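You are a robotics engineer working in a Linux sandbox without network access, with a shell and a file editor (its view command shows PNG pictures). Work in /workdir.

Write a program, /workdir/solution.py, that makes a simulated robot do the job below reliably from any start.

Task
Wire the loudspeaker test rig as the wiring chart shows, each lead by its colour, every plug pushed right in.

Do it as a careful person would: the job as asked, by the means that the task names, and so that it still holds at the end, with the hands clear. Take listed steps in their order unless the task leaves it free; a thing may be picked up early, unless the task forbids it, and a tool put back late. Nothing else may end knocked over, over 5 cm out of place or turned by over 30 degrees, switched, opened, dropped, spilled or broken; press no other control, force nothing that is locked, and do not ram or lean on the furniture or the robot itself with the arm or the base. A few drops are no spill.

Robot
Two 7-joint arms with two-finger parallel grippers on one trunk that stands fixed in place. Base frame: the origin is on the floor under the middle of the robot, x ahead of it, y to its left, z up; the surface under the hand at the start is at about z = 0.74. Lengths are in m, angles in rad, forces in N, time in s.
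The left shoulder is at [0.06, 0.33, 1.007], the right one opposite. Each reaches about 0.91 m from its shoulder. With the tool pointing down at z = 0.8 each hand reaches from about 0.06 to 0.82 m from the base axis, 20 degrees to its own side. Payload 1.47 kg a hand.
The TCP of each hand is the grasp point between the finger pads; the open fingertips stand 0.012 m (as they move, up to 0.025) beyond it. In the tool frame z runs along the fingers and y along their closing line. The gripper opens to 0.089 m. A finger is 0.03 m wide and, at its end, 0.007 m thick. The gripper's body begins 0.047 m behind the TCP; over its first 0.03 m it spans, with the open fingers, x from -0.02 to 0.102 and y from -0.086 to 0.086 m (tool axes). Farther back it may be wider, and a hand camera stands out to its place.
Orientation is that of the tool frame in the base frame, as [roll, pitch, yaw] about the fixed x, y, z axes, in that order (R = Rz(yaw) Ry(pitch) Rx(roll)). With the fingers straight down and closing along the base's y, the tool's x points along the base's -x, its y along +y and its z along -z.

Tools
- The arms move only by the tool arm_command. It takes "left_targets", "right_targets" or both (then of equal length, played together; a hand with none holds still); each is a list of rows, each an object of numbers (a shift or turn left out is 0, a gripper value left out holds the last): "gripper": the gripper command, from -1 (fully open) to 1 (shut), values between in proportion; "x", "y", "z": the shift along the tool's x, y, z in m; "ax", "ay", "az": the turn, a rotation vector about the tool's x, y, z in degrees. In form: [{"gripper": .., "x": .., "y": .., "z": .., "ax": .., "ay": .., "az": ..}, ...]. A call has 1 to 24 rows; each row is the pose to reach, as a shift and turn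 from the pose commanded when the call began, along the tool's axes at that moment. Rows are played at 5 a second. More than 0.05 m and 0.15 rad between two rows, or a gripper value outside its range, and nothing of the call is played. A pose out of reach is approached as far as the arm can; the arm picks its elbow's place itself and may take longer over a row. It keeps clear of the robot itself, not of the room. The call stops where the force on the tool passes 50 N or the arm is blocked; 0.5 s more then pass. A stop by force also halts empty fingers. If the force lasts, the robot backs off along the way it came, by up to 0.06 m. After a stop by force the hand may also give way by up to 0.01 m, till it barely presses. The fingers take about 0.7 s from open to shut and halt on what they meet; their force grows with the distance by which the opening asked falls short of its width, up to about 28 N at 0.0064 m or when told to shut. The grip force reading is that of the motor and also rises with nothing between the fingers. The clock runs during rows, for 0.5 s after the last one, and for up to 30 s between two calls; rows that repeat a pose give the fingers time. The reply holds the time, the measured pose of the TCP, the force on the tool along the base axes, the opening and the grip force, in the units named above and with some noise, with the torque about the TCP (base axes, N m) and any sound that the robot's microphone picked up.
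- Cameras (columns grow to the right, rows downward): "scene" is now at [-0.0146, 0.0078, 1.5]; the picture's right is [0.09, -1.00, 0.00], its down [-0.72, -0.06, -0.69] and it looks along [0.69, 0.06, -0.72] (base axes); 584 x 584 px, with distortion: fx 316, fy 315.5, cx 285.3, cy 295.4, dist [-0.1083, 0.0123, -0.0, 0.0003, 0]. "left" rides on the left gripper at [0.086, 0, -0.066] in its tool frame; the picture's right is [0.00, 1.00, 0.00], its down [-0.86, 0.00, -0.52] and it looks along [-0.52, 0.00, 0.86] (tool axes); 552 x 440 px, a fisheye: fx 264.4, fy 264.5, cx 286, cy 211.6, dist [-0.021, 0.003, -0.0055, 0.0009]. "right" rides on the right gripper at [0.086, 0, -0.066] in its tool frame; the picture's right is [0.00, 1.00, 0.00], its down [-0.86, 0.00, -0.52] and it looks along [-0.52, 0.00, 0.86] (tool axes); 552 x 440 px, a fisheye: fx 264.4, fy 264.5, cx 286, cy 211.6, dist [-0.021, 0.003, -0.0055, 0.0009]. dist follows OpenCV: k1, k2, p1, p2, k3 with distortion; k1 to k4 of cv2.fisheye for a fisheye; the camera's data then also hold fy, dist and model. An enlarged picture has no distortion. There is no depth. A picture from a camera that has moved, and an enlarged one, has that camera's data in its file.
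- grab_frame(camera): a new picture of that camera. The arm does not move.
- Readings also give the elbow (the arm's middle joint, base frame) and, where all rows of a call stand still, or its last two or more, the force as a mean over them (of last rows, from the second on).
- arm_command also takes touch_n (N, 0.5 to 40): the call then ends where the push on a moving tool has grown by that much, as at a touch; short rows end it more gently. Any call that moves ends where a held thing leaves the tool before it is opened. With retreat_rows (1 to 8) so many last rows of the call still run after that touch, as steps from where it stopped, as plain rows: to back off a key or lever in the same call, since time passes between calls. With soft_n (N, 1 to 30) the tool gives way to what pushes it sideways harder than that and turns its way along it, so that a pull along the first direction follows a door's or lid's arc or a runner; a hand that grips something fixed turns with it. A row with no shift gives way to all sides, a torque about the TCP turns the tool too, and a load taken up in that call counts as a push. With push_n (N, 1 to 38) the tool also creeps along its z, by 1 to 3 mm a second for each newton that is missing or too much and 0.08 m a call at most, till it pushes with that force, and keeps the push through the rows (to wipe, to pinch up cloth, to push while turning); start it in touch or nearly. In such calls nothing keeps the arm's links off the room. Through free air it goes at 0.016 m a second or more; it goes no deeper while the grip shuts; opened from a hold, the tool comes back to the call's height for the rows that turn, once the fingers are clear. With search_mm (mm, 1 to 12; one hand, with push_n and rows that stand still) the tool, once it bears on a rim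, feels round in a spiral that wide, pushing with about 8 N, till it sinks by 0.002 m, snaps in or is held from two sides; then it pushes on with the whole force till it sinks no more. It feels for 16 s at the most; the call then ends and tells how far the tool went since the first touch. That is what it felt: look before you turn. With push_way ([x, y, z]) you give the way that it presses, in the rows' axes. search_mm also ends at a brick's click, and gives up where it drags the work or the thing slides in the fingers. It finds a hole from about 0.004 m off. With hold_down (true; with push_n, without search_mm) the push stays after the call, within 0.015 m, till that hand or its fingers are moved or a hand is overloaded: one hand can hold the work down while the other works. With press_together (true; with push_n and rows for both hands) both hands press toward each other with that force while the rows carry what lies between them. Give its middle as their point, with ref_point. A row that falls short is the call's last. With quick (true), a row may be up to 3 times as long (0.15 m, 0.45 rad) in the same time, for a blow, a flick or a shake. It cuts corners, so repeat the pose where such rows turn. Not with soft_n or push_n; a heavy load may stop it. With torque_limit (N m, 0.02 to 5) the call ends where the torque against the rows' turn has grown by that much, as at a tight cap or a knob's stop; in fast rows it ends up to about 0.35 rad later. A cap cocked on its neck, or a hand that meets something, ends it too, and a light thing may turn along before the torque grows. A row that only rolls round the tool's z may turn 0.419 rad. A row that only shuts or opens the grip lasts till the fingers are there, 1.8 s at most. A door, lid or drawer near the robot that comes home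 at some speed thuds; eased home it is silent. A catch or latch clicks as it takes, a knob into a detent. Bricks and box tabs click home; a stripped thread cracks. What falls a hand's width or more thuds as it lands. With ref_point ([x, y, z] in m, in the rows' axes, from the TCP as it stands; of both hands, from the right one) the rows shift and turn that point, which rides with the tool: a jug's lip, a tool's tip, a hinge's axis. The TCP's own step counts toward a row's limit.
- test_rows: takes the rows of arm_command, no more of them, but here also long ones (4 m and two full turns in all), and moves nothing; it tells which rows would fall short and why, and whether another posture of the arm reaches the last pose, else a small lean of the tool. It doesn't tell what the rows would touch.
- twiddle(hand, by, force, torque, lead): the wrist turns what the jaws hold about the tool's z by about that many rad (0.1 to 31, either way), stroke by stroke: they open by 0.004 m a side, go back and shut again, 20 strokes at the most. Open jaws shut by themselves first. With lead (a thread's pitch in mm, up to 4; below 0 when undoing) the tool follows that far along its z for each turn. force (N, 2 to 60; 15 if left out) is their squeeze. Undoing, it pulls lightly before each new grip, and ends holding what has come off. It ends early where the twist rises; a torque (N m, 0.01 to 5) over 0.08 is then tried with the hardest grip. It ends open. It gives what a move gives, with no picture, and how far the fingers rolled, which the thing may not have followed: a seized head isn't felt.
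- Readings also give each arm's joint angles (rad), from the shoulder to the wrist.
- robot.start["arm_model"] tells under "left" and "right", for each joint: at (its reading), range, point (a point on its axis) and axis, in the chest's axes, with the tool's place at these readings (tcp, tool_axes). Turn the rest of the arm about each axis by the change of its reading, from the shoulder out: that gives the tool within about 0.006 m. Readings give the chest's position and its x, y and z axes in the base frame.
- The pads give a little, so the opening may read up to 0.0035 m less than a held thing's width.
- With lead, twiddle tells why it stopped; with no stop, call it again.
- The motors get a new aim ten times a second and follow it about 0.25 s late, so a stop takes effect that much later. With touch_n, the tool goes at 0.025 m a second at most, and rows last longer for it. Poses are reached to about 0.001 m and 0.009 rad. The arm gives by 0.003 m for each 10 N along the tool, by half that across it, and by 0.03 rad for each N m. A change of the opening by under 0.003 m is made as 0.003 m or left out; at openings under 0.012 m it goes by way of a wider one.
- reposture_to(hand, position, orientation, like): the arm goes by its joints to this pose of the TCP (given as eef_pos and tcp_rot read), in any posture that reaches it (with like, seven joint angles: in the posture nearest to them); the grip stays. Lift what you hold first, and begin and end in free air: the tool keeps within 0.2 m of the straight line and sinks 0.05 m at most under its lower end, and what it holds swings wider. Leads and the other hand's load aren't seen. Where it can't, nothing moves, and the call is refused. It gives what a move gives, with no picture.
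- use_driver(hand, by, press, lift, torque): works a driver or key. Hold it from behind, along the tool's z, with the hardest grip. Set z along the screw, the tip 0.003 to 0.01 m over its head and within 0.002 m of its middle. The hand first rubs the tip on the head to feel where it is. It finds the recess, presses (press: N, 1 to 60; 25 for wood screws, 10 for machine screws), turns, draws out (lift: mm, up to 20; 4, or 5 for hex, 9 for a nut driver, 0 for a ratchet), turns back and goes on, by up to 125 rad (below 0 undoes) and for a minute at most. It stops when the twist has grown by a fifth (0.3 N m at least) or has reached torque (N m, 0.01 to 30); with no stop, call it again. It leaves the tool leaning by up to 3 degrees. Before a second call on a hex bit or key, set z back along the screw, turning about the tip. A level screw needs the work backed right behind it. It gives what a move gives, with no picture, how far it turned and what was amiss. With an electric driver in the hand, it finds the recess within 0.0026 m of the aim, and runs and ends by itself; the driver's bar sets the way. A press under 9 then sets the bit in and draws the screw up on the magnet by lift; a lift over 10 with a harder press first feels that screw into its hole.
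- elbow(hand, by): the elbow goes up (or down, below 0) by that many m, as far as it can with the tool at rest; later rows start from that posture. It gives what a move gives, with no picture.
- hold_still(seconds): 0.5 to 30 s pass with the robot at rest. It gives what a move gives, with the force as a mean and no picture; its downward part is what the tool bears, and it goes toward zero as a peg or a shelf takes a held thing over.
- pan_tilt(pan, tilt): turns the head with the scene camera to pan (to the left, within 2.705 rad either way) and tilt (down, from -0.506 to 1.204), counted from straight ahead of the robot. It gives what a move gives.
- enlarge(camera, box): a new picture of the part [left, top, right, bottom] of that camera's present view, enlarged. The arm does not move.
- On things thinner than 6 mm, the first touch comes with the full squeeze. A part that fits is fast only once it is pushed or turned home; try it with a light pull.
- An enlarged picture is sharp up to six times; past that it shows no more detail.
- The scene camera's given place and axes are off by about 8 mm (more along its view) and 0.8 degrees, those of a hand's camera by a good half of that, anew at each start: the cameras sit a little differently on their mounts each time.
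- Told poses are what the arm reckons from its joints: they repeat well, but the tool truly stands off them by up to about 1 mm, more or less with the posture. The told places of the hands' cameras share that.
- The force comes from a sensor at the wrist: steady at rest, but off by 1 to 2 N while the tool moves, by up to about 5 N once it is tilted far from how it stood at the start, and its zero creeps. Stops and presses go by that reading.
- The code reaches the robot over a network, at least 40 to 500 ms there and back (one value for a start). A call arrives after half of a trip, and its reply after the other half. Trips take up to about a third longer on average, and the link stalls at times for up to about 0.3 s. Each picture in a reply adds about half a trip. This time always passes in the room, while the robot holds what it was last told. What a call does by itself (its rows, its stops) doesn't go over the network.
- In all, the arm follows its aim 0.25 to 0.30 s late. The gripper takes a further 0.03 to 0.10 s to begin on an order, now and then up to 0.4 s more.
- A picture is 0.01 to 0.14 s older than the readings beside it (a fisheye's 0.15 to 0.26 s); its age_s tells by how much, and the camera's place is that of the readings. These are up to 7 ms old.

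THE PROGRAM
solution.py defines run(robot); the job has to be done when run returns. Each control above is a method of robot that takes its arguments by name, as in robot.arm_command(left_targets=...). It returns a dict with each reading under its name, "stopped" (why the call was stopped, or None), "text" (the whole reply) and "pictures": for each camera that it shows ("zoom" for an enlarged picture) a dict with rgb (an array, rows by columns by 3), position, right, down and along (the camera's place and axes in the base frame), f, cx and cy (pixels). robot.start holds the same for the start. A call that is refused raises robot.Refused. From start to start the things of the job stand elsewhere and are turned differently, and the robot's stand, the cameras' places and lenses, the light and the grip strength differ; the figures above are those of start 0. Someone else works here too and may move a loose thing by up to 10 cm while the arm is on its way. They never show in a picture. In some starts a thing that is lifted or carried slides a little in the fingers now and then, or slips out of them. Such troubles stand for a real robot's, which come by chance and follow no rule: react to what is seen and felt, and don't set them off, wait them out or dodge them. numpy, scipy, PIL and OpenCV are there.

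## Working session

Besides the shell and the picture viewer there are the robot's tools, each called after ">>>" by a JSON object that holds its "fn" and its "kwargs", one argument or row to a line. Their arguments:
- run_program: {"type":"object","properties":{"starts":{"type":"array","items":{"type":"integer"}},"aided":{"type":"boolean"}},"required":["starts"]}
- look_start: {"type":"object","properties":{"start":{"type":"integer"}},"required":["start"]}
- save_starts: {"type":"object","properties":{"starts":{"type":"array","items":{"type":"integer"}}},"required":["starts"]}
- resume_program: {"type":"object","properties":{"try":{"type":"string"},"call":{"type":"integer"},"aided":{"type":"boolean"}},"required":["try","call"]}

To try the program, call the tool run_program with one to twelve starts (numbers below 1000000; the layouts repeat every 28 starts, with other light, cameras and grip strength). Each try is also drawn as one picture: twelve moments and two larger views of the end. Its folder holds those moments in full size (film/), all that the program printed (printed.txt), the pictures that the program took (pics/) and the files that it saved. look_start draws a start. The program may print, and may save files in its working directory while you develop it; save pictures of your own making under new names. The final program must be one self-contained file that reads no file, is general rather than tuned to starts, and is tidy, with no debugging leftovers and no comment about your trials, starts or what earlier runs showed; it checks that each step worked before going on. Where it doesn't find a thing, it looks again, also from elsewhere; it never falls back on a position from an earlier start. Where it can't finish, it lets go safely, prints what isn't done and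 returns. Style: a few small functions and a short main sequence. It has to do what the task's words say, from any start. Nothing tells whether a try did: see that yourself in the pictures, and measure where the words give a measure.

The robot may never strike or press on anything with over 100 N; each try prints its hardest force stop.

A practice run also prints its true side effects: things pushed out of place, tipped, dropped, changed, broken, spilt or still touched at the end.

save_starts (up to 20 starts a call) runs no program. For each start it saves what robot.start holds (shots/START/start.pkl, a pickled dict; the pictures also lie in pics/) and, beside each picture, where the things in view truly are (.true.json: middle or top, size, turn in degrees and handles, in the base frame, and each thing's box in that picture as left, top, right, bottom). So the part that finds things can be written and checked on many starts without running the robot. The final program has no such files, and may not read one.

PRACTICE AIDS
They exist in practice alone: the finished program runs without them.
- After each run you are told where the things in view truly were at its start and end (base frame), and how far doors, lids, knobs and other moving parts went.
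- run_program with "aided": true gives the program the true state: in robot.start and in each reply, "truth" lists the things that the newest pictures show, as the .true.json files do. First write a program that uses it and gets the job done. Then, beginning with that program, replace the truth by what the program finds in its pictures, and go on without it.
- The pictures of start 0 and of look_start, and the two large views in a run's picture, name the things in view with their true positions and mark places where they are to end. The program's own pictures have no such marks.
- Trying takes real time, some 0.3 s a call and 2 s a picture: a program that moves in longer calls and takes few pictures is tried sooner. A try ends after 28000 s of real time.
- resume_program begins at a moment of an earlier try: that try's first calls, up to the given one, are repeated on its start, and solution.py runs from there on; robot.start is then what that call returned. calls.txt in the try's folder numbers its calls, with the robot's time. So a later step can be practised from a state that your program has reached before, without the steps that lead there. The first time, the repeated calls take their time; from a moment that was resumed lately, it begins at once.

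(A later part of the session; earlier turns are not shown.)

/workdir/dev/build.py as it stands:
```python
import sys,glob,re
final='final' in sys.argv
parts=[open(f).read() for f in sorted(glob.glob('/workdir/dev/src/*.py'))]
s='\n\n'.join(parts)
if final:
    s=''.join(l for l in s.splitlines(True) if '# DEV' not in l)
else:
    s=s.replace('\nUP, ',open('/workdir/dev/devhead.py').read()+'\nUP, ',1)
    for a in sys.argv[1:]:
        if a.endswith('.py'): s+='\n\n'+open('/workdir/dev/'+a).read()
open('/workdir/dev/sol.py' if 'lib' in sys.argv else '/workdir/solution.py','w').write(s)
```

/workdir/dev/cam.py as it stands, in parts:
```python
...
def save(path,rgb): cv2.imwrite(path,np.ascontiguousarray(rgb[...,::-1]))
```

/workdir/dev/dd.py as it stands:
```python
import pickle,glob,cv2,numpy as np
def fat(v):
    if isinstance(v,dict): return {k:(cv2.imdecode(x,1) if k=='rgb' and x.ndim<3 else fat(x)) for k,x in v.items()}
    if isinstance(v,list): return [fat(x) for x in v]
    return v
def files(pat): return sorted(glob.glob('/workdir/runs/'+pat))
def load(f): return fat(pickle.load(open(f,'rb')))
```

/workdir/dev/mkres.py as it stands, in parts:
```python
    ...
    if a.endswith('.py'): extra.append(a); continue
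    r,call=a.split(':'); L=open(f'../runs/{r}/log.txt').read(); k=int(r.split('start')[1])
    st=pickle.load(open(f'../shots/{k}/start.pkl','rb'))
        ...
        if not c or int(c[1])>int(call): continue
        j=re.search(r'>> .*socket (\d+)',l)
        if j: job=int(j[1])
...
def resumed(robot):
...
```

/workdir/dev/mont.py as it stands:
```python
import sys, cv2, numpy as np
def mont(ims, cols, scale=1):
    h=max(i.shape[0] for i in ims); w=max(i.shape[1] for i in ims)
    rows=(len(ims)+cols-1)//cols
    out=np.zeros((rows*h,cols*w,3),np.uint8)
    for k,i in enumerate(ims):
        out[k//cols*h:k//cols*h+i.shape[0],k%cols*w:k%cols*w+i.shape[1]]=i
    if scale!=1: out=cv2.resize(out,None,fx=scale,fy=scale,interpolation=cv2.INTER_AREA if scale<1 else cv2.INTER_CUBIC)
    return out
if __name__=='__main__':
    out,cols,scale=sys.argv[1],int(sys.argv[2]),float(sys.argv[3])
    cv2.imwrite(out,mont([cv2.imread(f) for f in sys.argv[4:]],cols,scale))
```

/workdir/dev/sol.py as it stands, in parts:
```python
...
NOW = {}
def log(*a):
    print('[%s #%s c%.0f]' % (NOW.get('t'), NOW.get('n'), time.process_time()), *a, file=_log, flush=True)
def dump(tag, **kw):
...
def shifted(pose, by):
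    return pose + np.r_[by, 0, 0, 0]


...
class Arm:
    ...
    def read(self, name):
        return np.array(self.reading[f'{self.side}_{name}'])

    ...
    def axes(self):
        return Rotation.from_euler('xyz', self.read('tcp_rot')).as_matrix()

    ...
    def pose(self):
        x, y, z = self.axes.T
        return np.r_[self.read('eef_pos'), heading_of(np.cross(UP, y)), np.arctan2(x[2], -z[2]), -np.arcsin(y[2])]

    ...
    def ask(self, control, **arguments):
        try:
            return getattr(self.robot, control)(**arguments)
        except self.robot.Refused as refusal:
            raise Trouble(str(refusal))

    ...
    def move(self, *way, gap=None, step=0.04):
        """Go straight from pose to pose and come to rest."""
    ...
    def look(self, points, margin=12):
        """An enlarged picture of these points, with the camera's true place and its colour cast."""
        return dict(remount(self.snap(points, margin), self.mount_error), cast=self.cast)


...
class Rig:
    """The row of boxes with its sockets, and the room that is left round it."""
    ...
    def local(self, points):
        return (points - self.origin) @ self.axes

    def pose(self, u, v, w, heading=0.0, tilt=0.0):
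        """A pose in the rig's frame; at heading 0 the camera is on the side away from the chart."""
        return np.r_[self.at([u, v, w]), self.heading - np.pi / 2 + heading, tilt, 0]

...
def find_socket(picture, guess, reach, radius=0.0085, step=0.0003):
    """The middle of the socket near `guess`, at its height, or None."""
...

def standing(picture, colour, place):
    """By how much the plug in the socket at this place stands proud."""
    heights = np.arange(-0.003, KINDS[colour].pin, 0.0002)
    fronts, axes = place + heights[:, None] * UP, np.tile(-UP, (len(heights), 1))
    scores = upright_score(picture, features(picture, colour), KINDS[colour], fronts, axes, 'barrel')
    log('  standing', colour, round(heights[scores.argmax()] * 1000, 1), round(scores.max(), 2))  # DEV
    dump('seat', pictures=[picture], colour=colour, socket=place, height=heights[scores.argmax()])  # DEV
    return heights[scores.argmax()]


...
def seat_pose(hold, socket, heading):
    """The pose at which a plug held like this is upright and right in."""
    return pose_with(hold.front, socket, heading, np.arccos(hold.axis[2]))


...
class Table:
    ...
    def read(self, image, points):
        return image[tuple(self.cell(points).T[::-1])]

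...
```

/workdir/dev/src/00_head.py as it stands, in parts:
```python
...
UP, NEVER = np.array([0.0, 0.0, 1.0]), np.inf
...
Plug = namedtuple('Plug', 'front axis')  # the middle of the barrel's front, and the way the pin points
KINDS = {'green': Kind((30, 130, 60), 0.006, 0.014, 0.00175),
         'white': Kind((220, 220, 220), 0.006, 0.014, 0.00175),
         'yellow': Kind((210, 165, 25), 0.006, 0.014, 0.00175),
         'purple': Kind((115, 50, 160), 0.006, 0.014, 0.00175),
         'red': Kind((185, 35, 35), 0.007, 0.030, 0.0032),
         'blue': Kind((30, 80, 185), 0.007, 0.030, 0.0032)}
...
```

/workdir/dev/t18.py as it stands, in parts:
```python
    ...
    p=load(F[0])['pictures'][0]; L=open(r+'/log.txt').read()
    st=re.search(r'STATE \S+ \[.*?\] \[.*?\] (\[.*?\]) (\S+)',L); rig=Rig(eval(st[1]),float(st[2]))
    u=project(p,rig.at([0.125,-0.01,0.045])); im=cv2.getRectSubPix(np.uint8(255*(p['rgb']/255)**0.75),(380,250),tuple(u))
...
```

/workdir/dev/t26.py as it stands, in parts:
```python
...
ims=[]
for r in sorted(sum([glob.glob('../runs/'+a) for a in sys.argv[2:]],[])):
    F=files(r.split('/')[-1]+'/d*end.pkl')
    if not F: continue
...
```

View /workdir/view/a.png

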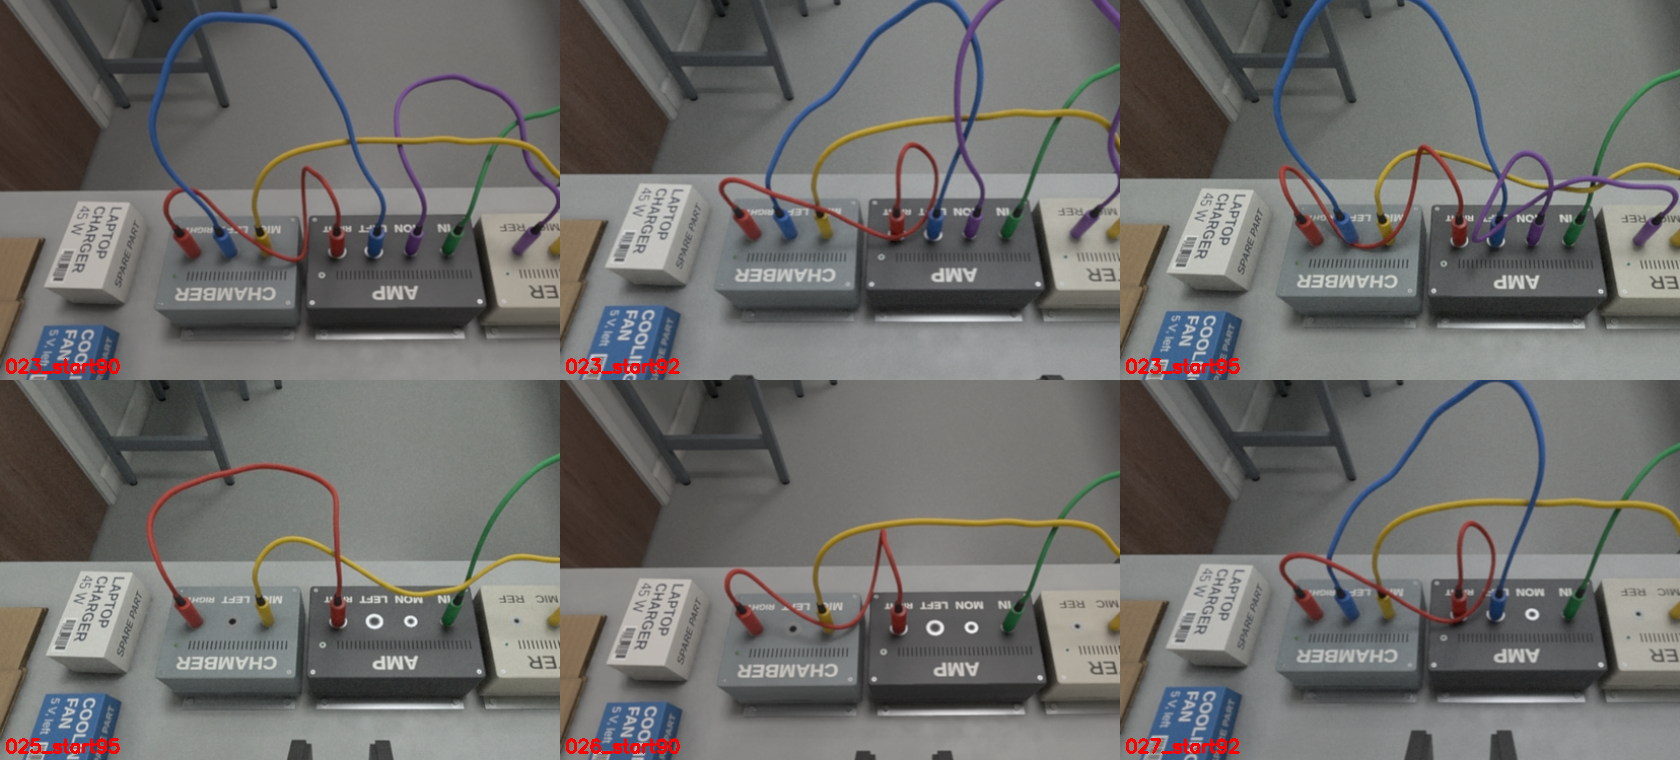

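```bash
cd /workdir/dev; cat > t27.py <<'EOF'
from t4 import *
import sys,re,glob
rows=[]
for r in sorted(sum([glob.glob('../runs/'+a) for a in sys.argv[1:]],[])):
    F=files(r.split('/')[-1]+'/d*end.pkl')
    if not F: continue
    L=open(r+'/log.txt').read()
    T={}
    for f in F:
        for t in load(f)['truth'] or []:
            if 'lead' in t['name']: T[t['name'].split()[0]]=t['centre']
    st=re.search(r'STATE \S+ \[.*?\] \[.*?\] (\[.*?\]) (\S+)',L)
    if not st: continue
    rig=Rig(eval(st[1]),float(st[2]))
    jobs={}
    order=[]
    for part in L.split('>> ')[1:]:
        if 'standing' not in part: continue
        c=part.split()[0]; s=int(re.search(r'socket (\d+)',part)[1]); h=int(re.search(r'head (-?\d+)',part)[1]); w=re.search(r'way heading (-?\d+) bend (\S+)',part)
        pos=re.search(r'located \S+ \[\s*(\S+)\s+(\S+)',part)
        jobs.setdefault(c,[]).append((s,h,int(w[1]),float(w[2]),round(float(pos[1])),round(float(pos[2])),'REV' in part.split('\n')[0])); order.append(s)
    for c,j in jobs.items():
        if len(j)==2 and c in T:
            rows.append((c,round(T[c][2]*1000),r.split('/')[-1],j,(rig.local(np.array(T[c]))*1000).round()[:2],order))
for c,z,r,j,m,o in sorted(rows,key=lambda x:x[:2]): print(c,z,r[-9:],j[0][:3],j[1],m,'inside filled' ,[s for s in o[:o.index(j[1][0])] if min(j[0][0],j[1][0])<s<max(j[0][0],j[1][0])])
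EOF
python3 t27.py '02[0-3]*' | grep '^red\|^blue'; python3 -c "import mujoco" 
```

```text
blue 860 _start111 (7, -178, 0) (10, 98, 15, 0.3, 409, 224, False) [406.  -9.] inside filled [9, 8]
blue 863 _start103 (7, 180, 0) (10, 102, 15, 0.3, 388, 223, False) [394. -42.] inside filled [9]
blue 878 2_start77 (7, 180, 0) (10, 96, 15, 0.3, 430, 210, False) [394. -24.] inside filled [9, 8]
blue 881 3_start92 (10, -3, 15) (7, 140, 0, -0.5, 171, 162, False) [343. -35.] inside filled [9]
blue 881 3_start99 (7, -180, 0) (10, 97, 15, 0.3, 417, 214, False) [395. -24.] inside filled [8, 9]
blue 886 0_start68 (7, 178, 0) (10, 103, 15, 0.3, 383, 235, False) [388. -27.] inside filled [9]
blue 887 3_start98 (7, 180, 0) (10, 97, 15, 0.3, 415, 213, False) [382. -32.] inside filled [9, 8]
blue 889 2_start65 (7, 180, 0) (10, 99, 15, -0.5, 411, 213, False) [378. -31.] inside filled [9, 8]
blue 889 2_start79 (7, 180, 0) (10, 99, 15, 0.3, 415, 213, False) [377. -31.] inside filled [8, 9]
blue 889 3_start90 (7, 179, 0) (10, 92, 15, 0.3, 427, 226, False) [381. -29.] inside filled [9, 8]
blue 890 2_start76 (7, 180, 0) (10, 97, 15, 0.3, 417, 215, False) [380. -28.] inside filled [8, 9]
blue 890 3_start85 (10, -1, 15) (7, 123, 15, -0.5, 204, 167, False) [353. -27.] inside filled [9, 8]
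blue 890 3_start91 (7, 178, 0) (10, 101, 15, 0.3, 415, 208, False) [377. -29.] inside filled [9, 8]
blue 891 0_start58 (7, -180, 0) (10, 97, 15, 0.3, 421, 214, False) [377. -28.] inside filled [9, 8]
blue 891 2_start78 (7, 180, -15) (10, 98, 15, 0.3, 405, 223, False) [377. -26.] inside filled [9, 8]
blue 891 3_start95 (7, -180, 0) (10, 101, 15, 0.3, 405, 213, False) [376. -33.] inside filled [9, 8]
blue 891 3_start97 (7, -173, 0) (10, 86, 15, 0.3, 415, 274, False) [382. -22.] inside filled [8, 9]
blue 892 0_start61 (7, 180, 0) (10, 100, 15, 0.3, 413, 215, False) [377. -25.] inside filled [9, 8]
blue 892 _start100 (7, -180, 0) (10, 98, 15, 0.3, 416, 213, False) [377. -25.] inside filled [8, 9]
blue 892 _start110 (7, -179, 0) (10, 100, 15, 0.3, 411, 214, False) [377. -27.] inside filled [8, 9]
blue 895 0_start74 (7, 180, 15) (10, 80, 15, 0.3, 444, 244, False) [379. -16.] inside filled [8, 9]
red 821 3_start90 (8, 179, 0) (11, 57, 15, 0.3, 443, 178, False) [390. -15.] inside filled [9]
red 823 2_start65 (8, 175, 15) (11, 92, 30, -0.5, 359, 196, False) [380. -18.] inside filled [9]
red 823 3_start98 (8, 179, 0) (11, 54, 15, 0.3, 443, 174, False) [394. -17.] inside filled [9]
red 826 3_start95 (8, 174, 15) (11, 80, 15, 0.3, 391, 195, False) [408. -13.] inside filled [9]
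red 827 2_start77 (8, -179, 15) (11, 113, 15, 0.3, 322, 230, False) [415. -16.] inside filled [9]
red 828 3_start92 (8, 179, 0) (11, 52, 15, 0.3, 384, 193, False) [364.  -7.] inside filled [9, 10]
red 829 _start111 (8, 179, 15) (11, 61, 30, 0.3, 360, 187, False) [364.  -7.] inside filled [9]
red 837 0_start61 (8, 175, 0) (11, 55, 15, 0.3, 428, 191, False) [384. -10.] inside filled [9]
red 845 _start103 (8, 175, 15) (11, 73, 15, 0.3, 386, 185, False) [392. -15.] inside filled [9, 10]
red 873 3_start99 (8, -178, 0) (11, 62, 15, -0.5, 478, 217, False) [407. -46.] inside filled []
red 877 2_start79 (8, -176, 0) (11, 41, 15, 0.3, 475, 180, False) [402. -44.] inside filled []
red 880 0_start74 (8, 180, 15) (11, 40, 30, 0.3, 482, 191, False) [404. -42.] inside filled []
red 884 2_start76 (8, 180, 0) (11, 49, 15, 0.3, 458, 177, False) [400. -38.] inside filled []
red 884 _start100 (8, 180, 0) (11, 47, 15, 0.3, 455, 179, False) [401. -38.] inside filled []
red 886 _start110 (8, 180, 15) (11, 48, 15, 0.3, 454, 181, False) [401. -37.] inside filled []
red 887 0_start58 (8, 179, 0) (11, 124, 15, 0.3, 343, 211, False) [403. -37.] inside filled [9]
red 888 3_start91 (8, 177, 0) (11, 110, 15, 0.3, 350, 224, False) [404. -34.] inside filled [9]
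red 888 3_start97 (8, 180, 15) (11, 48, 15, 0.3, 454, 181, False) [405. -33.] inside filled []
red 891 3_start85 (8, 174, 15) (11, 120, 15, 0.3, 392, 190, False) [405. -30.] inside filled [9]
red 892 2_start78 (8, -180, 0) (11, 112, 15, 0.3, 402, 190, False) [406. -28.] inside filled [9, 10]
red 894 0_start68 (8, -179, 15) (11, 112, 15, 0.3, 418, 198, False) [404. -26.] inside filled [9, 10]
```

```bash
cd /workdir/dev; python3 t27.py '02[0-3]*' | grep -v '^red\|^blue'; for r in 023_start90 023_start95 023_start98 023_start111 022_start65 022_start77; do echo $r; grep -B2 '>> yellow' ../runs/$r/log.txt | grep jobs | head -1| cut -c1-400; done
```

```text
green 822 _start100 (1, 178, -30) (5, 28, -15, 0.3, 248, 145, False) [112. -10.] inside filled [2, 3]
green 829 3_start91 (1, 175, -30) (5, 22, -15, 0.3, 272, 149, False) [133.  -5.] inside filled [2]
green 834 2_start78 (5, -3, 15) (1, 170, -30, -0.5, 151, 104, False) [156.  11.] inside filled [2, 3, 4]
green 839 0_start61 (1, -178, -30) (5, 8, -15, 0.3, 238, 122, False) [105. -14.] inside filled [2]
green 846 2_start79 (1, 173, -30) (5, 8, 0, -0.5, 245, 117, False) [121. -45.] inside filled []
green 855 3_start97 (1, 177, -30) (5, 12, 0, 0.3, 247, 131, False) [126. -45.] inside filled []
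green 859 3_start90 (1, 180, -15) (5, 10, -15, 0.3, 239, 128, False) [129. -47.] inside filled []
green 863 _start110 (1, -177, -30) (5, 35, -15, 0.3, 281, 142, False) [133. -46.] inside filled []
green 870 3_start92 (1, -177, -30) (5, 31, 0, 0.3, 287, 128, False) [137. -40.] inside filled []
green 870 3_start99 (1, -174, -30) (5, 33, 0, -0.5, 286, 151, False) [138. -41.] inside filled [2]
green 871 _start111 (1, 178, -15) (5, 29, 0, -0.5, 291, 126, False) [138. -41.] inside filled []
green 874 _start103 (1, -180, -15) (5, 40, 0, -0.5, 269, 131, False) [135. -39.] inside filled []
green 875 3_start95 (1, 178, -15) (5, 48, 0, 0.3, 274, 153, False) [137. -38.] inside filled [2]
green 877 0_start68 (1, -179, -15) (5, 44, -15, 0.3, 286, 150, False) [138. -38.] inside filled [2]
green 879 3_start98 (5, 1, 15) (1, 134, -30, 0.3, -18, 180, False) [125. -30.] inside filled []
green 880 2_start77 (5, -3, 0) (1, 153, -30, -0.5, -28, 136, False) [122. -29.] inside filled []
green 882 2_start65 (5, -2, -15) (1, 111, -15, -0.5, 36, 180, False) [126. -29.] inside filled []
green 882 3_start85 (5, 0, 0) (1, 148, -30, -0.5, -19, 144, False) [125. -27.] inside filled []
green 888 2_start76 (1, 7, -15) (5, 70, 0, 0.3, 222, 138, False) [138. -19.] inside filled [2, 3, 4]
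green 891 0_start74 (1, 179, 15) (5, 17, 195, -0.5, 324, 105, True) [136. -16.] inside filled []
purple 836 _start111 (4, 178, -15) (6, 85, 0, -0.5, 309, 227, False) [250. -15.] inside filled [5]
purple 840 _start103 (4, 180, -15) (6, 71, 0, -0.5, 340, 219, False) [255.  -3.] inside filled [5]
purple 842 3_start95 (4, -180, -15) (6, 74, 0, -0.5, 338, 217, False) [260.  -2.] inside filled [5]
purple 843 3_start99 (4, -180, -15) (6, 73, 0, -0.5, 344, 219, False) [261.  -0.] inside filled [5]
purple 845 0_start68 (4, -171, -15) (6, 59, 0, -0.5, 375, 199, False) [259.  -3.] inside filled [5]
purple 846 2_start65 (4, 180, -15) (6, 73, 0, -0.5, 340, 219, False) [257.  -4.] inside filled [5]
purple 847 3_start98 (4, 180, -15) (6, 74, 0, -0.5, 339, 216, False) [257.  -4.] inside filled [5]
purple 857 2_start78 (4, 180, -15) (6, 72, 0, 0.3, 342, 216, False) [247. -37.] inside filled []
purple 858 2_start76 (4, -180, -15) (6, 69, 0, -0.5, 348, 212, False) [236. -45.] inside filled []
purple 860 3_start90 (4, 178, -15) (6, 76, 0, -0.5, 329, 230, False) [238. -51.] inside filled [5]
purple 877 3_start97 (4, 180, -15) (6, 68, 0, -0.5, 354, 199, False) [246. -33.] inside filled [5]
purple 879 _start110 (4, -179, -15) (6, 82, 0, 0.3, 316, 227, False) [235. -39.] inside filled [5]
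purple 886 0_start58 (6, -1, 15) (4, 101, -15, 0.3, 112, 224, False) [196. -33.] inside filled []
purple 887 2_start79 (4, 180, -15) (6, 71, 0, -0.5, 341, 219, False) [228. -37.] inside filled [5]
purple 892 _start100 (4, 180, -15) (6, 71, 0, -0.5, 343, 216, False) [229. -28.] inside filled [5]
purple 892 3_start92 (4, 179, -15) (6, 71, 0, 0.3, 338, 232, False) [237. -21.] inside filled [5]
purple 893 0_start61 (4, 180, -15) (6, 74, 0, 0.3, 340, 217, False) [230. -26.] inside filled [5]
purple 893 0_start74 (4, 180, 15) (6, 108, 15, 0.3, 191, 268, False) [241. -13.] inside filled [5]
purple 895 2_start77 (4, -179, -15) (6, 65, 0, 0.3, 357, 219, False) [229. -21.] inside filled [5]
purple 897 3_start85 (4, 179, -15) (6, 72, 0, 0.3, 336, 233, False) [231. -16.] inside filled [5]
purple 897 3_start91 (4, -180, -15) (6, 67, 0, 0.3, 369, 232, False) [232. -12.] inside filled [5]
white 828 0_start58 (0, -178, -30) (2, 17, -15, -0.5, 229, 128, False) [ 47. -16.] inside filled [1]
white 863 _start100 (0, 180, -30) (2, 20, -15, -0.5, 226, 147, False) [ 53. -52.] inside filled []
white 864 3_start99 (0, -175, -30) (2, 37, -15, -0.5, 224, 158, False) [ 49. -54.] inside filled []
white 868 3_start95 (0, -175, -30) (2, 12, -15, -0.5, 239, 129, False) [ 51. -52.] inside filled []
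white 872 2_start78 (0, -175, -30) (2, 13, -15, 0.3, 238, 133, False) [ 61. -47.] inside filled []
white 874 2_start76 (0, -178, -30) (2, 21, -15, -0.5, 247, 130, False) [ 54. -47.] inside filled []
white 875 0_start61 (0, -178, -30) (2, 24, -15, 0.3, 237, 144, False) [ 61. -46.] inside filled []
white 876 0_start68 (0, -178, -30) (2, 45, -15, 0.3, 249, 152, False) [ 60. -48.] inside filled []
white 878 3_start91 (0, -172, -30) (2, 35, -15, 0.3, 231, 138, False) [ 54. -45.] inside filled []
white 879 3_start92 (0, 178, -30) (2, 35, -15, 0.3, 262, 138, False) [ 58. -44.] inside filled [1]
white 884 3_start85 (0, 179, -30) (2, 39, 0, 0.3, 252, 147, False) [ 59. -36.] inside filled [1]
white 885 2_start77 (0, 179, -30) (2, 23, -15, 0.3, 263, 138, False) [ 59. -36.] inside filled [1]
white 886 2_start79 (0, 170, -15) (2, 46, -15, -0.5, 225, 158, False) [ 55. -40.] inside filled [1]
white 886 _start110 (0, -177, -15) (2, 43, -15, -0.5, 241, 146, False) [ 57. -38.] inside filled [1]
white 886 _start111 (0, -179, -15) (2, 41, -15, 0.3, 248, 145, False) [ 59. -37.] inside filled [1]
white 887 2_start65 (0, -178, -15) (2, 42, -15, -0.5, 250, 145, False) [ 59. -35.] inside filled [1]
white 888 _start103 (0, 180, -15) (2, 45, -15, 0.3, 242, 151, False) [ 60. -34.] inside filled [1]
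white 888 3_start90 (0, 176, -15) (2, 45, -15, 0.3, 239, 154, False) [ 60. -36.] inside filled [1]
white 888 3_start97 (0, 180, -15) (2, 45, -15, 0.3, 246, 150, False) [ 61. -34.] inside filled [1]
white 888 3_start98 (0, 177, -15) (2, 40, -15, 0.3, 250, 142, False) [ 61. -35.] inside filled [1]
white 894 0_start74 (0, 180, 15) (2, 32, 15, 0.3, 280, 137, False) [ 66. -20.] inside filled [1]
yellow 822 0_start58 (3, -180, -15) (9, 57, 15, -0.5, 269, 216, False) [263.  -5.] inside filled []
yellow 826 _start103 (3, -180, -15) (9, 58, 15, -0.5, 279, 210, False) [266.  -8.] inside filled [5]
yellow 847 3_start95 (3, -180, -15) (9, 60, 15, -0.5, 280, 211, False) [266. -16.] inside filled [5]
yellow 851 0_start61 (9, 0, 15) (3, 123, -15, -0.5, 166, 186, False) [267. -26.] inside filled [5]
yellow 858 2_start65 (3, -180, -15) (9, 45, 15, -0.5, 296, 208, False) [265. -14.] inside filled [5]
yellow 858 2_start79 (3, 180, -15) (9, 30, 15, 0.3, 353, 175, False) [267. -24.] inside filled [5, 8]
yellow 858 _start100 (3, -180, -15) (9, 32, 15, -0.5, 353, 173, False) [268. -17.] inside filled [8]
yellow 861 3_start97 (3, -180, -15) (9, 32, 15, -0.5, 353, 174, False) [268. -18.] inside filled [5, 8]
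yellow 862 2_start78 (3, 180, -15) (9, 80, 15, -0.5, 276, 217, False) [268. -26.] inside filled []
yellow 862 _start110 (3, -180, -15) (9, 32, 15, -0.5, 352, 175, False) [267. -21.] inside filled [5, 8]
yellow 863 0_start68 (3, -180, -15) (9, 75, 15, -0.5, 302, 206, False) [271. -16.] inside filled [5]
yellow 863 2_start77 (3, -180, -15) (9, 72, 15, -0.5, 304, 219, False) [268. -18.] inside filled [5]
yellow 863 3_start85 (9, 0, 15) (3, 128, -15, -0.5, 161, 180, False) [263. -19.] inside filled [5]
yellow 863 3_start90 (3, -180, -15) (9, 68, 15, -0.5, 330, 218, False) [270. -21.] inside filled [5]
yellow 863 3_start99 (3, -180, -15) (9, 54, 15, -0.5, 354, 181, False) [269. -18.] inside filled [8, 5]
yellow 864 _start111 (3, 180, -15) (9, 71, 15, 0.3, 312, 202, False) [269. -19.] inside filled [5]
yellow 864 3_start91 (9, 0, 30) (3, 120, -15, -0.5, 164, 182, False) [263. -19.] inside filled [5]
yellow 864 3_start98 (3, 180, -15) (9, 59, 15, -0.5, 341, 204, False) [269. -19.] inside filled [5]
yellow 866 2_start76 (3, 180, -15) (9, 54, 15, -0.5, 356, 181, False) [269. -21.] inside filled [8]
yellow 869 0_start74 (3, 181, 15) (9, 48, 15, -0.5, 378, 189, False) [270. -12.] inside filled [5, 8]
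yellow 869 3_start92 (3, 179, -15) (9, 65, 15, 0.3, 331, 214, False) [267. -16.] inside filled [5]
023_start90
[308.9 #196 c60]   jobs [(25.9, 'r', 431, 11, 0.0, ''), (25.9, 'r', 431, 11, 0.0, ''), (25.9, 'r', 431, 11, 0.0, ''), (26.5, 'y', 39, 3, 0.0, ''), (26.5, 'y', 39, 3, 0.0, ''), (26.5, 'y', 39, 3, 0.0, ''), (26.6, 'r', 19, 8, 0.0, ''), (26.7, 'r', 19, 8, 0.0, ''), (26.7, 'r', 19, 8, 0.0, ''), (26.8, 'y', 451, 9, 0.0, ''), (26.8, 'y', 451, 9, 0.0, ''), (26.8, 'y', 451, 9, 0.0, '')]
023_start95
[302.4 #196 c60]   jobs [(26.5, 'r', 457, 11, -0.09, ''), (26.6, 'r', 457, 11, -0.09, ''), (26.6, 'r', 457, 11, -0.09, ''), (26.9, 'y', 21, 3, 0.0, ''), (26.9, 'y', 21, 3, 0.0, ''), (26.9, 'y', 21, 3, 0.0, ''), (27.2, 'y', 433, 9, -0.12, ''), (27.2, 'y', 433, 9, -0.12, ''), (27.3, 'y', 433, 9, -0.12, ''), (27.5, 'r', 45, 8, 0.0, ''), (27.6, 'b', 75, 7, 0.0, ''), (27.6, 'b', 75, 7, 0.0, '')]
023_start98
[397.1 #237 c67]   jobs [(25.6, 'r', 473, 11, 0.0, ''), (25.6, 'r', 473, 11, 0.0, ''), (25.6, 'r', 473, 11, 0.0, ''), (26.5, 'y', 21, 3, 0.0, ''), (26.6, 'y', 21, 3, 0.0, ''), (26.6, 'y', 21, 3, 0.0, ''), (26.7, 'y', 433, 9, 0.0, ''), (26.7, 'y', 433, 9, 0.0, ''), (26.8, 'y', 433, 9, 0.0, ''), (26.9, 'r', 59, 8, 0.0, ''), (26.9, 'r', 59, 8, 0.0, ''), (27.0, 'r', 59, 8, 0.0, '')]
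023_start111
[297.2 #191 c60]   jobs [(26.1, 'r', 407, 11, 0.0, ''), (26.4, 'r', 407, 11, 0.0, ''), (26.5, 'y', 21, 3, 0.0, ''), (26.5, 'r', 407, 11, 0.0, ''), (26.5, 'y', 21, 3, 0.0, ''), (26.5, 'y', 21, 3, 0.0, ''), (27.2, 'y', 433, 9, -0.06, ''), (27.2, 'y', 433, 9, -0.06, ''), (27.2, 'y', 433, 9, -0.06, ''), (28.1, 'b', 41, 7, 0.0, ''), (28.2, 'b', 41, 7, 0.0, ''), (28.2, 'b', 41, 7, 0.0, '')]
022_start65
[304.1 #193 c53]   jobs [(25.6, 'r', 491, 11, -0.03, ''), (25.8, 'r', 491, 11, -0.03, ''), (25.8, 'r', 491, 11, -0.03, ''), (27.1, 'y', 21, 3, 0.0, ''), (27.1, 'y', 21, 3, 0.0, ''), (27.1, 'y', 21, 3, 0.0, ''), (27.3, 'y', 433, 9, -0.12, ''), (27.3, 'y', 433, 9, -0.12, ''), (27.4, 'y', 433, 9, -0.12, ''), (27.5, 'r', 79, 8, 0.0, ''), (27.5, 'b', 45, 7, 0.0, ''), (27.5, 'b', 45, 7, 0.0, '')]
022_start77
```

```bash
cd /workdir/dev; grep -h ' aim ' ../runs/02[0-3]*/log.txt | sed 's/.*ring \([0-9.]*\).*/\1/' | sort -n | head -30 | tr '\n' ' '; echo; grep ' aim ' ../runs/02[0-3]*/log.txt | awk '{for(i=1;i<=NF;i++) if($i=="ring" && $(i+1)<0.66) print $1,$2,$(i+1)}'; cat t11.py; grep -A200 '>> blue.*socket 10' ../runs/023_start95/log.txt | grep -v 'move left' | cut -c1-150 | head -60
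```

```text
0.3 0.43 0.45 0.46 0.49 0.5 0.55 0.56 0.58 0.6 0.61 0.61 0.66 0.68 0.68 0.68 0.68 0.69 0.69 0.69 0.7 0.7 0.7 0.71 0.71 0.71 0.72 0.72 0.73 0.74 
../runs/020_start56/log.txt:[725.4 #433 0.61
../runs/020_start56/log.txt:[800.1 #483 0.61
../runs/020_start58/log.txt:[546.2 #371 0.46
../runs/020_start68/log.txt:[461.4 #321 0.49
../runs/022_start77/log.txt:[697.2 #460 0.43
../runs/022_start78/log.txt:[495.8 #274 0.58
../runs/022_start84/log.txt:[358.2 #212 0.45
../runs/022_start84/log.txt:[830.3 #548 0.56
../runs/023_start111/log.txt:[578.2 #399 0.6
../runs/023_start85/log.txt:[665.6 #456 0.55
../runs/023_start92/log.txt:[410.0 #280 0.5
../runs/023_start95/log.txt:[638.2 #448 0.3
from t4 import *
import sys
# usage: cols scale run:tag:t0:t1 ...
ims=[]
for a in sys.argv[3:]:
    r,tag,t0,t1=a.split(':')
    for f in files(f'{r}/d*_{tag}.pkl'):
        d=load(f)
        if not float(t0)<=d['t']<=float(t1): continue
        for p in d['pictures'][-1:] if tag!='survey' else d['pictures']:
            im=np.uint8(255*(p['rgb']/255)**0.75)
            if 'seen' in d: s=d['seen']; draw(p,d['colour'],Plug(d['tcp']+d['axes']@s['front'],d['axes']@s['axis']),im)
            if 'plug' in d: draw(p,d['colour'],Plug(**d['plug']),im)
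            if 'height' in d: draw(p,d['colour'],Plug(d['socket']+d['height']*UP,-UP),im)
            cv2.putText(im,r[4:]+' '+f.split('/')[-1][5:-4]+' %.0f'%d['t'],(5,25),0,0.8,(255,255,0),2); ims.append(im)
cam.save('../view/a.png',mont(ims,int(sys.argv[1]),float(sys.argv[2])))
[618.7 #437 c91] >> blue [404. 215.] socket 10  roll0.03 tow [ 0.  0. 50.] trail 
[625.2 #441 c92]   located 0.69 [405.4575 213.3418   5.7536] head 101 dip -1 moved [ 1.1937 -1.385  -2.2464]
[625.2 #441 c92]   plan 0.66 9 of 16  {25: 0.4}
[625.2 #441 c92]   way heading 15 bend 0.3
[631.3 #444 c92]   down True high -0.5 [-0.3  0.1  0.7]
[632.4 #445 c92]   gripped 0.0139 28.0 [-0.2  0.  -0.1]
[638.2 #448 c92]   aim 0.78 [-16.3  -1.   24.5] lean 12.3 moved [ 1.8 -1.  -0.6] ring 0.3 None 0.0139
[641.3 #450 c92]    sight -4 [ 0.5 -0.5  2. ] [0.4 0.5 2.6]
[642.3 #451 c92]    press 30.2 [0.6 0.6 4.7] None
[643.3 #452 c92]    press 28.6 [-1.7 -1.4  4.9] None
[644.3 #453 c92]    press 20.9 [ 0.4 -0.1 -0.1] None
[645.4 #454 c92]    press 18.7 [-0.3  0.4  2.1] None
[646.4 #455 c92]    press 18.0 [-1.2  0.5  4.7] None
[647.4 #456 c92]    press 17.0 [-0.1  0.3  7. ] None
[648.5 #457 c92]    press 14.0 [ 0.9 -0.2  6.7] None
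[649.5 #458 c92]    press 11.6 [-0.9  0.1  7.8] None
[650.5 #459 c92]    press 11.5 [-0.5  0.1 11.3] None
[650.5 #459 c92]    lead [ 1.2 -0.8  6.9]
[651.6 #460 c92]    eased [-1.1  0.4  5.6]
[651.6 #460 c92]   enter touch -3.6 depth 16.5 False [-0.5  0.1 11.3]
[657.0 #464 c92]    relief 3 0.0067 [-0.3 -0.2  0.1]
[658.0 #465 c92]    press 23.2 [-2.7  0.3  5.4] None
[659.1 #466 c92]    press 23.1 [-3.3  0.8 10.8] None
[660.1 #467 c92]    press 21.9 [-2.   0.5 14.1] None
[661.1 #468 c92]    press 21.0 [ 0.  -0.2 16.8] None
[662.1 #469 c92]    press 20.7 [-2.8  0.7 21.1] None
[663.2 #470 c92]    press 14.0 [ 0.2 -0.1 17.5] None
[664.2 #471 c92]    press 12.5 [-0.7 -0.2 19.5] None
[665.2 #472 c92]    press 12.4 [-0.9  0.  22.4] None
[666.2 #473 c92]    press 12.1 [-1.6  0.4 25.6] None
[667.3 #474 c92]    press 11.9 [-0.9  0.7 28.5] None
[668.4 #475 c92]    press 9.5 [ 0.3 -0.5 28.7] None
[669.4 #476 c92]    press 8.6 [-0.6 -0.2 30. ] None
[670.5 #477 c92]    press 8.4 [-2.7  0.8 34.2] None
[670.5 #477 c92]    lead [ 6.7 -2.4 33.2]
[671.5 #478 c92]    eased [-1.1 -0.9  5.6]
[671.5 #478 c92]   shoulder False 0.0067 1.4 [-2.7  0.8 34.2]
[674.4 #481 c93]   standing blue 4.4 0.68
[674.4 #481 c93]   truth [4.0]
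[677.2 #483 c93]    relief 3 0.0072 [-0.3  0.   0. ]
[678.3 #484 c93]    press 12.7 [-3.7  1.4  6.4] None
[679.3 #485 c93]    press 12.6 [-3.1  1.4 11.4] None
[680.4 #486 c93]    press 12.5 [-0.9  0.1 15.7] None
[681.4 #487 c93]    press 11.1 [-1.3  0.9 19.4] None
[682.4 #488 c93]    press 11.0 [-1.8  0.7 23.1] None
[683.5 #489 c93]    press 10.9 [-3.7  1.5 26.7] None
[684.5 #490 c93]    press 10.3 [ 0.7 -0.7 26.9] None
[685.5 #491 c93]    press 8.4 [-0.5 -0.3 28.9] None
[686.6 #492 c93]    press 8.2 [-2.3  0.3 32.5] None
[687.6 #493 c93]    press 8.0 [-1.2  0.  35.4] None
[687.6 #493 c93]    lead [ 7.3 -2.9 33.4]
[688.6 #494 c93]    eased [-1.5  0.4  4.5]
[688.6 #494 c93]   shoulder False 0.0072 1.0 [-1.2  0.  35.4]
[692.1 #497 c93]   standing blue 4.2 0.68
[692.1 #497 c93]   truth [4.0]
[694.9 #499 c93]    relief 3 0.0072 [-0.1  0.   0.1]
[695.9 #500 c93]    press 12.4 [-4.   1.3  6.1] None
[697.0 #501 c93]    press 12.3 [-4.   1.4 11.1] None
[698.0 #502 c93]    press 12.1 [-0.6  0.3 15.5] None
[699.0 #503 c93]    press 10.6 [-1.8  0.6 19.1] None
```

```bash
cd /workdir/dev; python3 t11.py 4 0.7 023_start95:aim:638:639 020_start58:aim:546:547 020_start68:aim:461:462 022_start77:aim:697:698 022_start78:aim:495:496 022_start84:aim:358:359 022_start84:aim:830:831 023_start111:aim:578:579 023_start85:aim:665:666 023_start92:aim:409:411 020_start56:aim:725:726 023_start95:seat:674:675
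```

```text
(no output)
```

View /workdir/view/a.png

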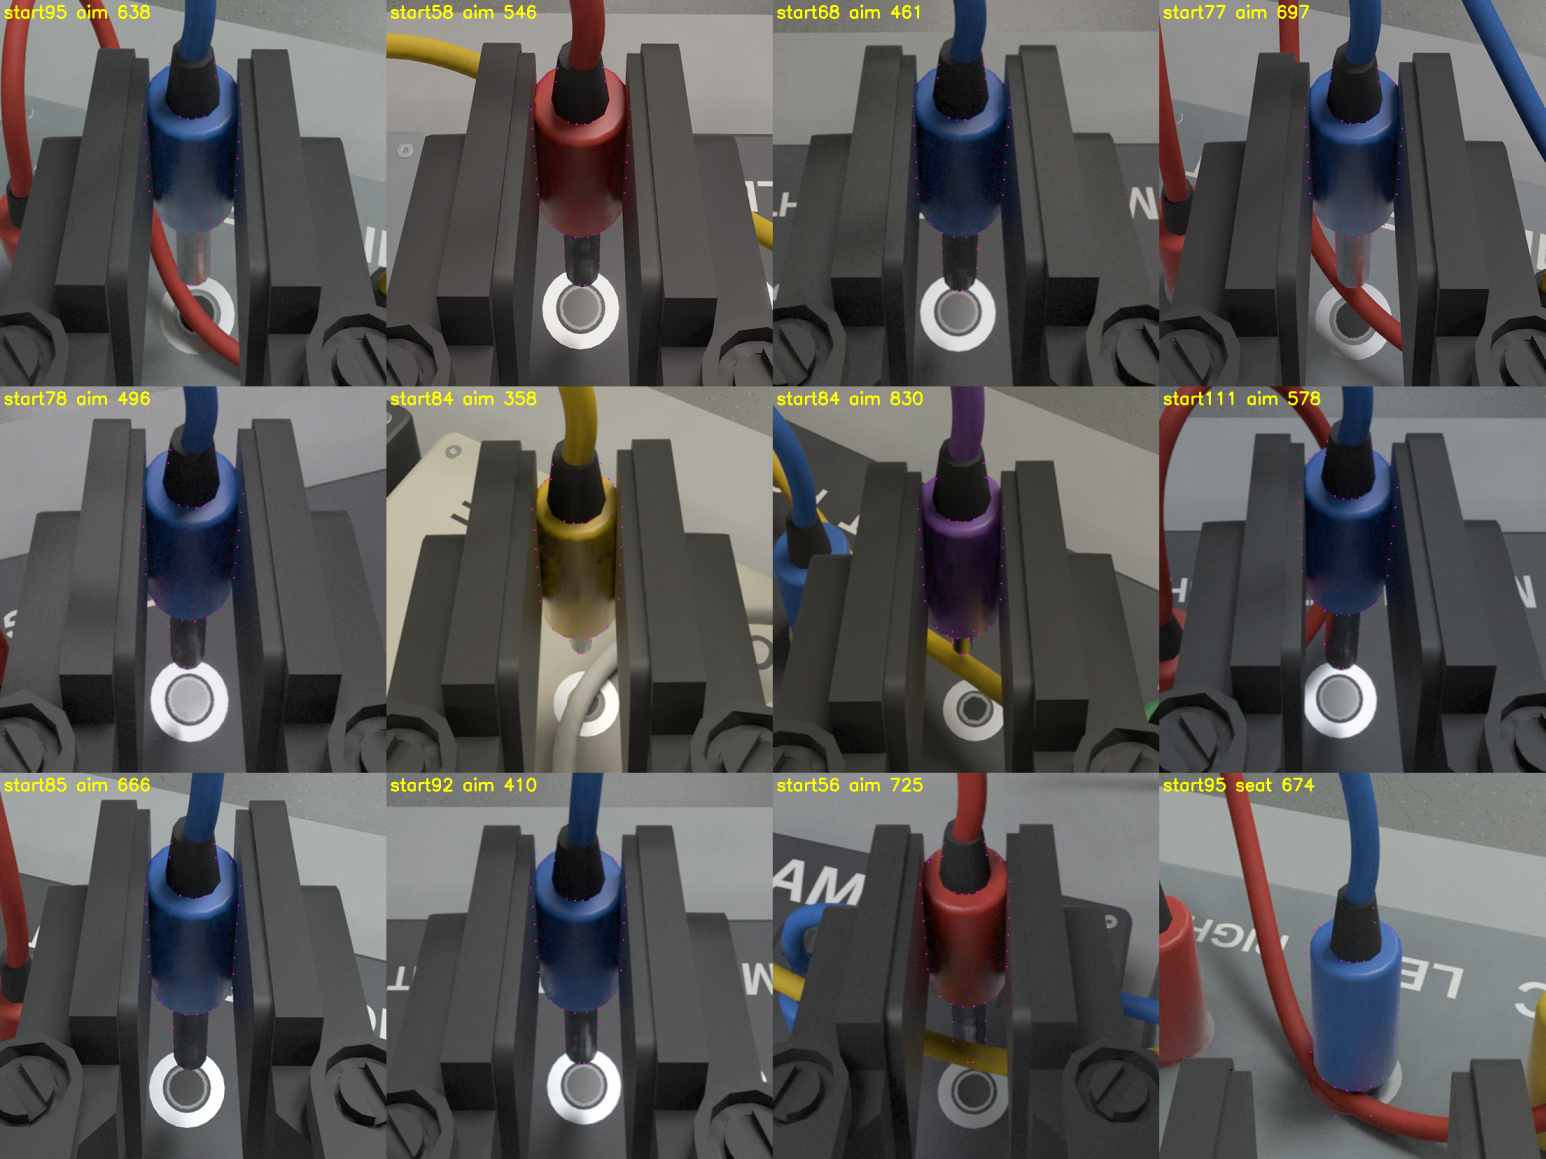

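```bash
cd /workdir/dev; cat > t28.py <<'EOF'
from t4 import *
import sys,glob
out=[]
for f in sorted(glob.glob('../runs/02[0-3]*/d*_aim.pkl')):
    d=load(f); p=d['pictures'][0]
    a=find_socket(p,d['socket'],0.002,0.0075,0.0002); sa=NOW['ring']
    b=find_socket(p,d['socket'],0.0045,0.0075,0.0002); sb=NOW['ring']
    o=None if b is None else (b-d['socket'])*1000
    out.append((sa,sb,o,f,d['t'],d['colour']))
for sa,sb,o,f,t,c in sorted(out,key=lambda x:x[0])[:24]: print('%.2f %.2f'%(sa,sb),o,f[8:],t,c)
O=np.array([o for _,_,o,*_ in out if o is not None]); print(len(O),np.percentile(np.linalg.norm(O,axis=1),[50,90,99,100]))
EOF
python3 t28.py
```

```text
0.30 0.34 None 023_start95/d041_aim.pkl 638.2 blue
0.43 0.56 None 022_start77/d041_aim.pkl 697.2 blue
0.45 0.46 None 022_start84/d021_aim.pkl 358.2 yellow
0.46 0.47 None 020_start58/d042_aim.pkl 546.2 red
0.49 0.49 None 020_start68/d029_aim.pkl 461.4 blue
0.50 0.50 None 023_start92/d026_aim.pkl 410.0 blue
0.55 0.55 [ 0.177  -0.2103  0.    ] 023_start85/d041_aim.pkl 665.6 blue
0.56 0.57 [0.1258 0.6801 0.    ] 022_start84/d049_aim.pkl 830.3 purple
0.58 0.59 [-0.2474  0.3991  0.    ] 022_start78/d027_aim.pkl 495.8 blue
0.60 0.60 [ 0.2951 -0.3713  0.    ] 023_start111/d037_aim.pkl 578.2 blue
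0.61 0.61 [-0.6084 -0.4057  0.    ] 020_start56/d043_aim.pkl 800.1 red
0.61 0.59 [-0.6773 -0.6942  0.    ] 020_start56/d039_aim.pkl 725.4 red
0.66 0.67 [ 0.0133 -0.5315  0.    ] 023_start111/d029_aim.pkl 447.6 red
0.68 0.68 [-0.1787  0.3323  0.    ] 020_start56/d027_aim.pkl 499.9 yellow
0.68 0.69 [0.0174 0.0483 0.    ] 020_start58/d070_aim.pkl 905.2 purple
0.68 0.68 [-0.1112  0.3957  0.    ] 022_start84/d037_aim.pkl 634.3 blue
0.68 0.68 [ 0.5533 -0.7614  0.    ] 023_start111/d033_aim.pkl 511.5 red
0.69 0.68 [ 0.2627 -0.3182  0.    ] 022_start84/d045_aim.pkl 772.9 purple
0.69 0.69 [ 0.1513 -0.1776  0.    ] 022_start79/d030_aim.pkl 488.7 blue
0.69 0.69 [-0.1161 -0.0643  0.    ] 023_start92/d038_aim.pkl 589.2 red
0.70 0.70 [-0.0927  0.1354  0.    ] 023_start97/d041_aim.pkl 762.7 blue
0.70 0.69 [ 0.2607 -0.2802  0.    ] 020_start61/d037_aim.pkl 649.8 blue
0.70 0.70 [-0.1705 -0.4451  0.    ] 020_start56/d017_aim.pkl 312.4 white
0.71 0.71 [ 0.145  -0.7546  0.    ] 020_start68/d037_aim.pkl 595.3 red
281 [0.4206 1.1096 1.4397 1.9074]
```

```bash
cd /workdir/dev; cat > e16.py <<'EOF'
def run(robot):
    robot, arm, rig, s = resumed(robot)
    kind = KINDS['blue']; place = rig.sockets[10]; heading = arm.pose[3]
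    lean = np.radians(12.3); hold = Plug(np.array([-0.0163, -0.001, 0.0245]), np.array([-np.cos(lean), 0, np.sin(lean)]))
    def see(): dump('x', pictures=[arm.look([place + [0.03, 0.04, 0], place - [0.03, 0.03, -0.04]], 16)])
    over = shifted(seat_pose(hold, place, heading), (kind.pin + 0.022) * UP)
    low = shifted(over, -0.0205 * UP); v = rig.axes[:, 1]
    see()
    for side in 1, -1:
        arm.move(shifted(over, -0.012 * side * v))
        arm.move(shifted(low, -0.012 * side * v), step=0.01); see()
        arm.move(shifted(low, 0.03 * side * v), step=0.008); see()
        log(arm.read('force'))
        arm.move(low, step=0.008); see()
        arm.move(over); see()
        arm.ask('hold_still', seconds=10); see()
EOF
python3 mkres.py 023_start95:448 e16.py; cat > t29.py <<'EOF'
from t4 import *
import sys,glob
ims=[]
for f in sorted(sum([glob.glob('../runs/'+a+'/d*_x.pkl') for a in sys.argv[3:]],[])):
    d=load(f)
    for p in d['pictures']:
        im=np.uint8(255*(p['rgb']/255)**0.75); im=cv2.resize(im,(560,560)); cv2.putText(im,f[8:-6]+' %s'%d['t'],(5,25),0,0.8,(255,255,0),2); ims.append(im)
cam.save('../view/a.png',mont(ims,int(sys.argv[1]),float(sys.argv[2])))
EOF
```

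```text
(no output)
```

>>> {"fn": "resume_program", "kwargs": {
  "try": "023_start95",
  "call": 448,
  "aided": true
}}

```text
start 95: the program ran to its end; ended at 675 s after 23 calls; force stops 0; side effects: rig blue lead b is still touched; picture: runs/028_start95/film.png
truly, at the start (base frame, m): green lead middle [0.613, 0.219, 0.743]; green plug middle [0.42, 0.226, 0.746], turned -94.0 degrees; green plug middle [0.806, 0.215, 0.746], turned 90.0 degrees; white lead middle [0.534, 0.244, 0.743]; white plug middle [0.341, 0.229, 0.746], turned -88.0 degrees; white plug middle [0.726, 0.262, 0.746], turned 97.0 degrees; red lead middle [0.597, 0.295, 0.743]; red plug middle [0.396, 0.295, 0.747], turned -93.0 degrees; red plug middle [0.798, 0.296, 0.747], turned 92.0 degrees; yellow lead middle [0.573, 0.325, 0.743]; yellow plug middle [0.38, 0.325, 0.746], turned 102.0 degrees; yellow plug middle [0.766, 0.325, 0.746], turned 96.0 degrees; blue lead middle [0.628, 0.355, 0.743]; blue plug middle [0.427, 0.355, 0.747], turned -93.0 degrees; blue plug middle [0.829, 0.357, 0.747], turned 93.0 degrees; purple lead middle [0.573, 0.385, 0.743]
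truly, at the end (base frame, m): green lead middle [0.484, 0.086, 0.879]; green plug middle [0.38, 0.117, 0.798], turned -108.0 degrees; green plug middle [0.578, 0.117, 0.798], turned 135.0 degrees; white lead middle [0.398, 0.067, 0.87]; white plug middle [0.346, 0.117, 0.798], turned -126.0 degrees; white plug middle [0.445, 0.117, 0.798], turned 78.0 degrees; red lead middle [0.758, 0.109, 0.825]; red plug middle [0.68, 0.117, 0.79], turned -77.0 degrees; red plug middle [0.813, 0.117, 0.79], turned 75.0 degrees; yellow lead middle [0.614, 0.109, 0.846]; yellow plug middle [0.479, 0.117, 0.798], turned -102.0 degrees; yellow plug middle [0.745, 0.117, 0.798], turned 70.0 degrees; blue lead middle [0.714, 0.087, 0.913]; blue plug middle [0.646, 0.117, 0.79], turned -92.0 degrees; blue plug middle [0.779, 0.117, 0.842], turned 119.0 degrees; purple lead middle [0.573, 0.385, 0.743]
```

```bash
cd /workdir/dev; python3 t29.py 4 0.7 '028*'; cat ../runs/028*/log.txt | cut -c1-100
```

```text
[639.6 #2 c1]    move left 2 off [ 0.5 -0.4  0.5] q [-0.12  1.05  0.2   1.21  1.42  1.14 -2.22] elbo
[641.0 #3 c1]    move left 4 off [-0.5  0.6  0.2] q [-0.12  1.08  0.2   1.2   1.42  1.14 -2.24] elbo
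[643.2 #5 c1]    move left 7 off [ 0.   0.1 -0.5] q [-0.18  1.1   0.18  1.18  1.39  1.2  -2.23] elbo
[643.2 #6 c1] [1.8 1.2 1.7]
[644.9 #7 c1]    move left 5 off [ 0.3 -0.5 -0.4] q [-0.12  1.09  0.16  1.19  1.44  1.17 -2.23] elbo
[646.1 #9 c1]    move left 2 off [-0.1  0.5  0.5] q [-0.12  1.04  0.16  1.22  1.43  1.17 -2.21] elbo
[658.0 #13 c1]    move left 2 off [-0.6 -0.2 -0.3] q [-0.14  1.04  0.16  1.22  1.42  1.19 -2.21] elb
[659.5 #14 c1]    move left 4 off [ 0.2 -0.  -0.5] q [-0.14  1.09  0.16  1.19  1.43  1.19 -2.24] elb
[661.6 #16 c1]    move left 7 off [ 0.4 -0.4  1. ] q [-0.08  1.09  0.19  1.19  1.44  1.12 -2.23] elb
[661.6 #17 c1] [2.  1.2 0.9]
[663.4 #18 c1]    move left 5 off [-0.6 -0.2 -0.7] q [-0.13  1.09  0.18  1.19  1.42  1.16 -2.24] elb
[664.6 #20 c1]    move left 2 off [0.3 0.6 1. ] q [-0.13  1.04  0.18  1.21  1.42  1.17 -2.21] elbow 
```

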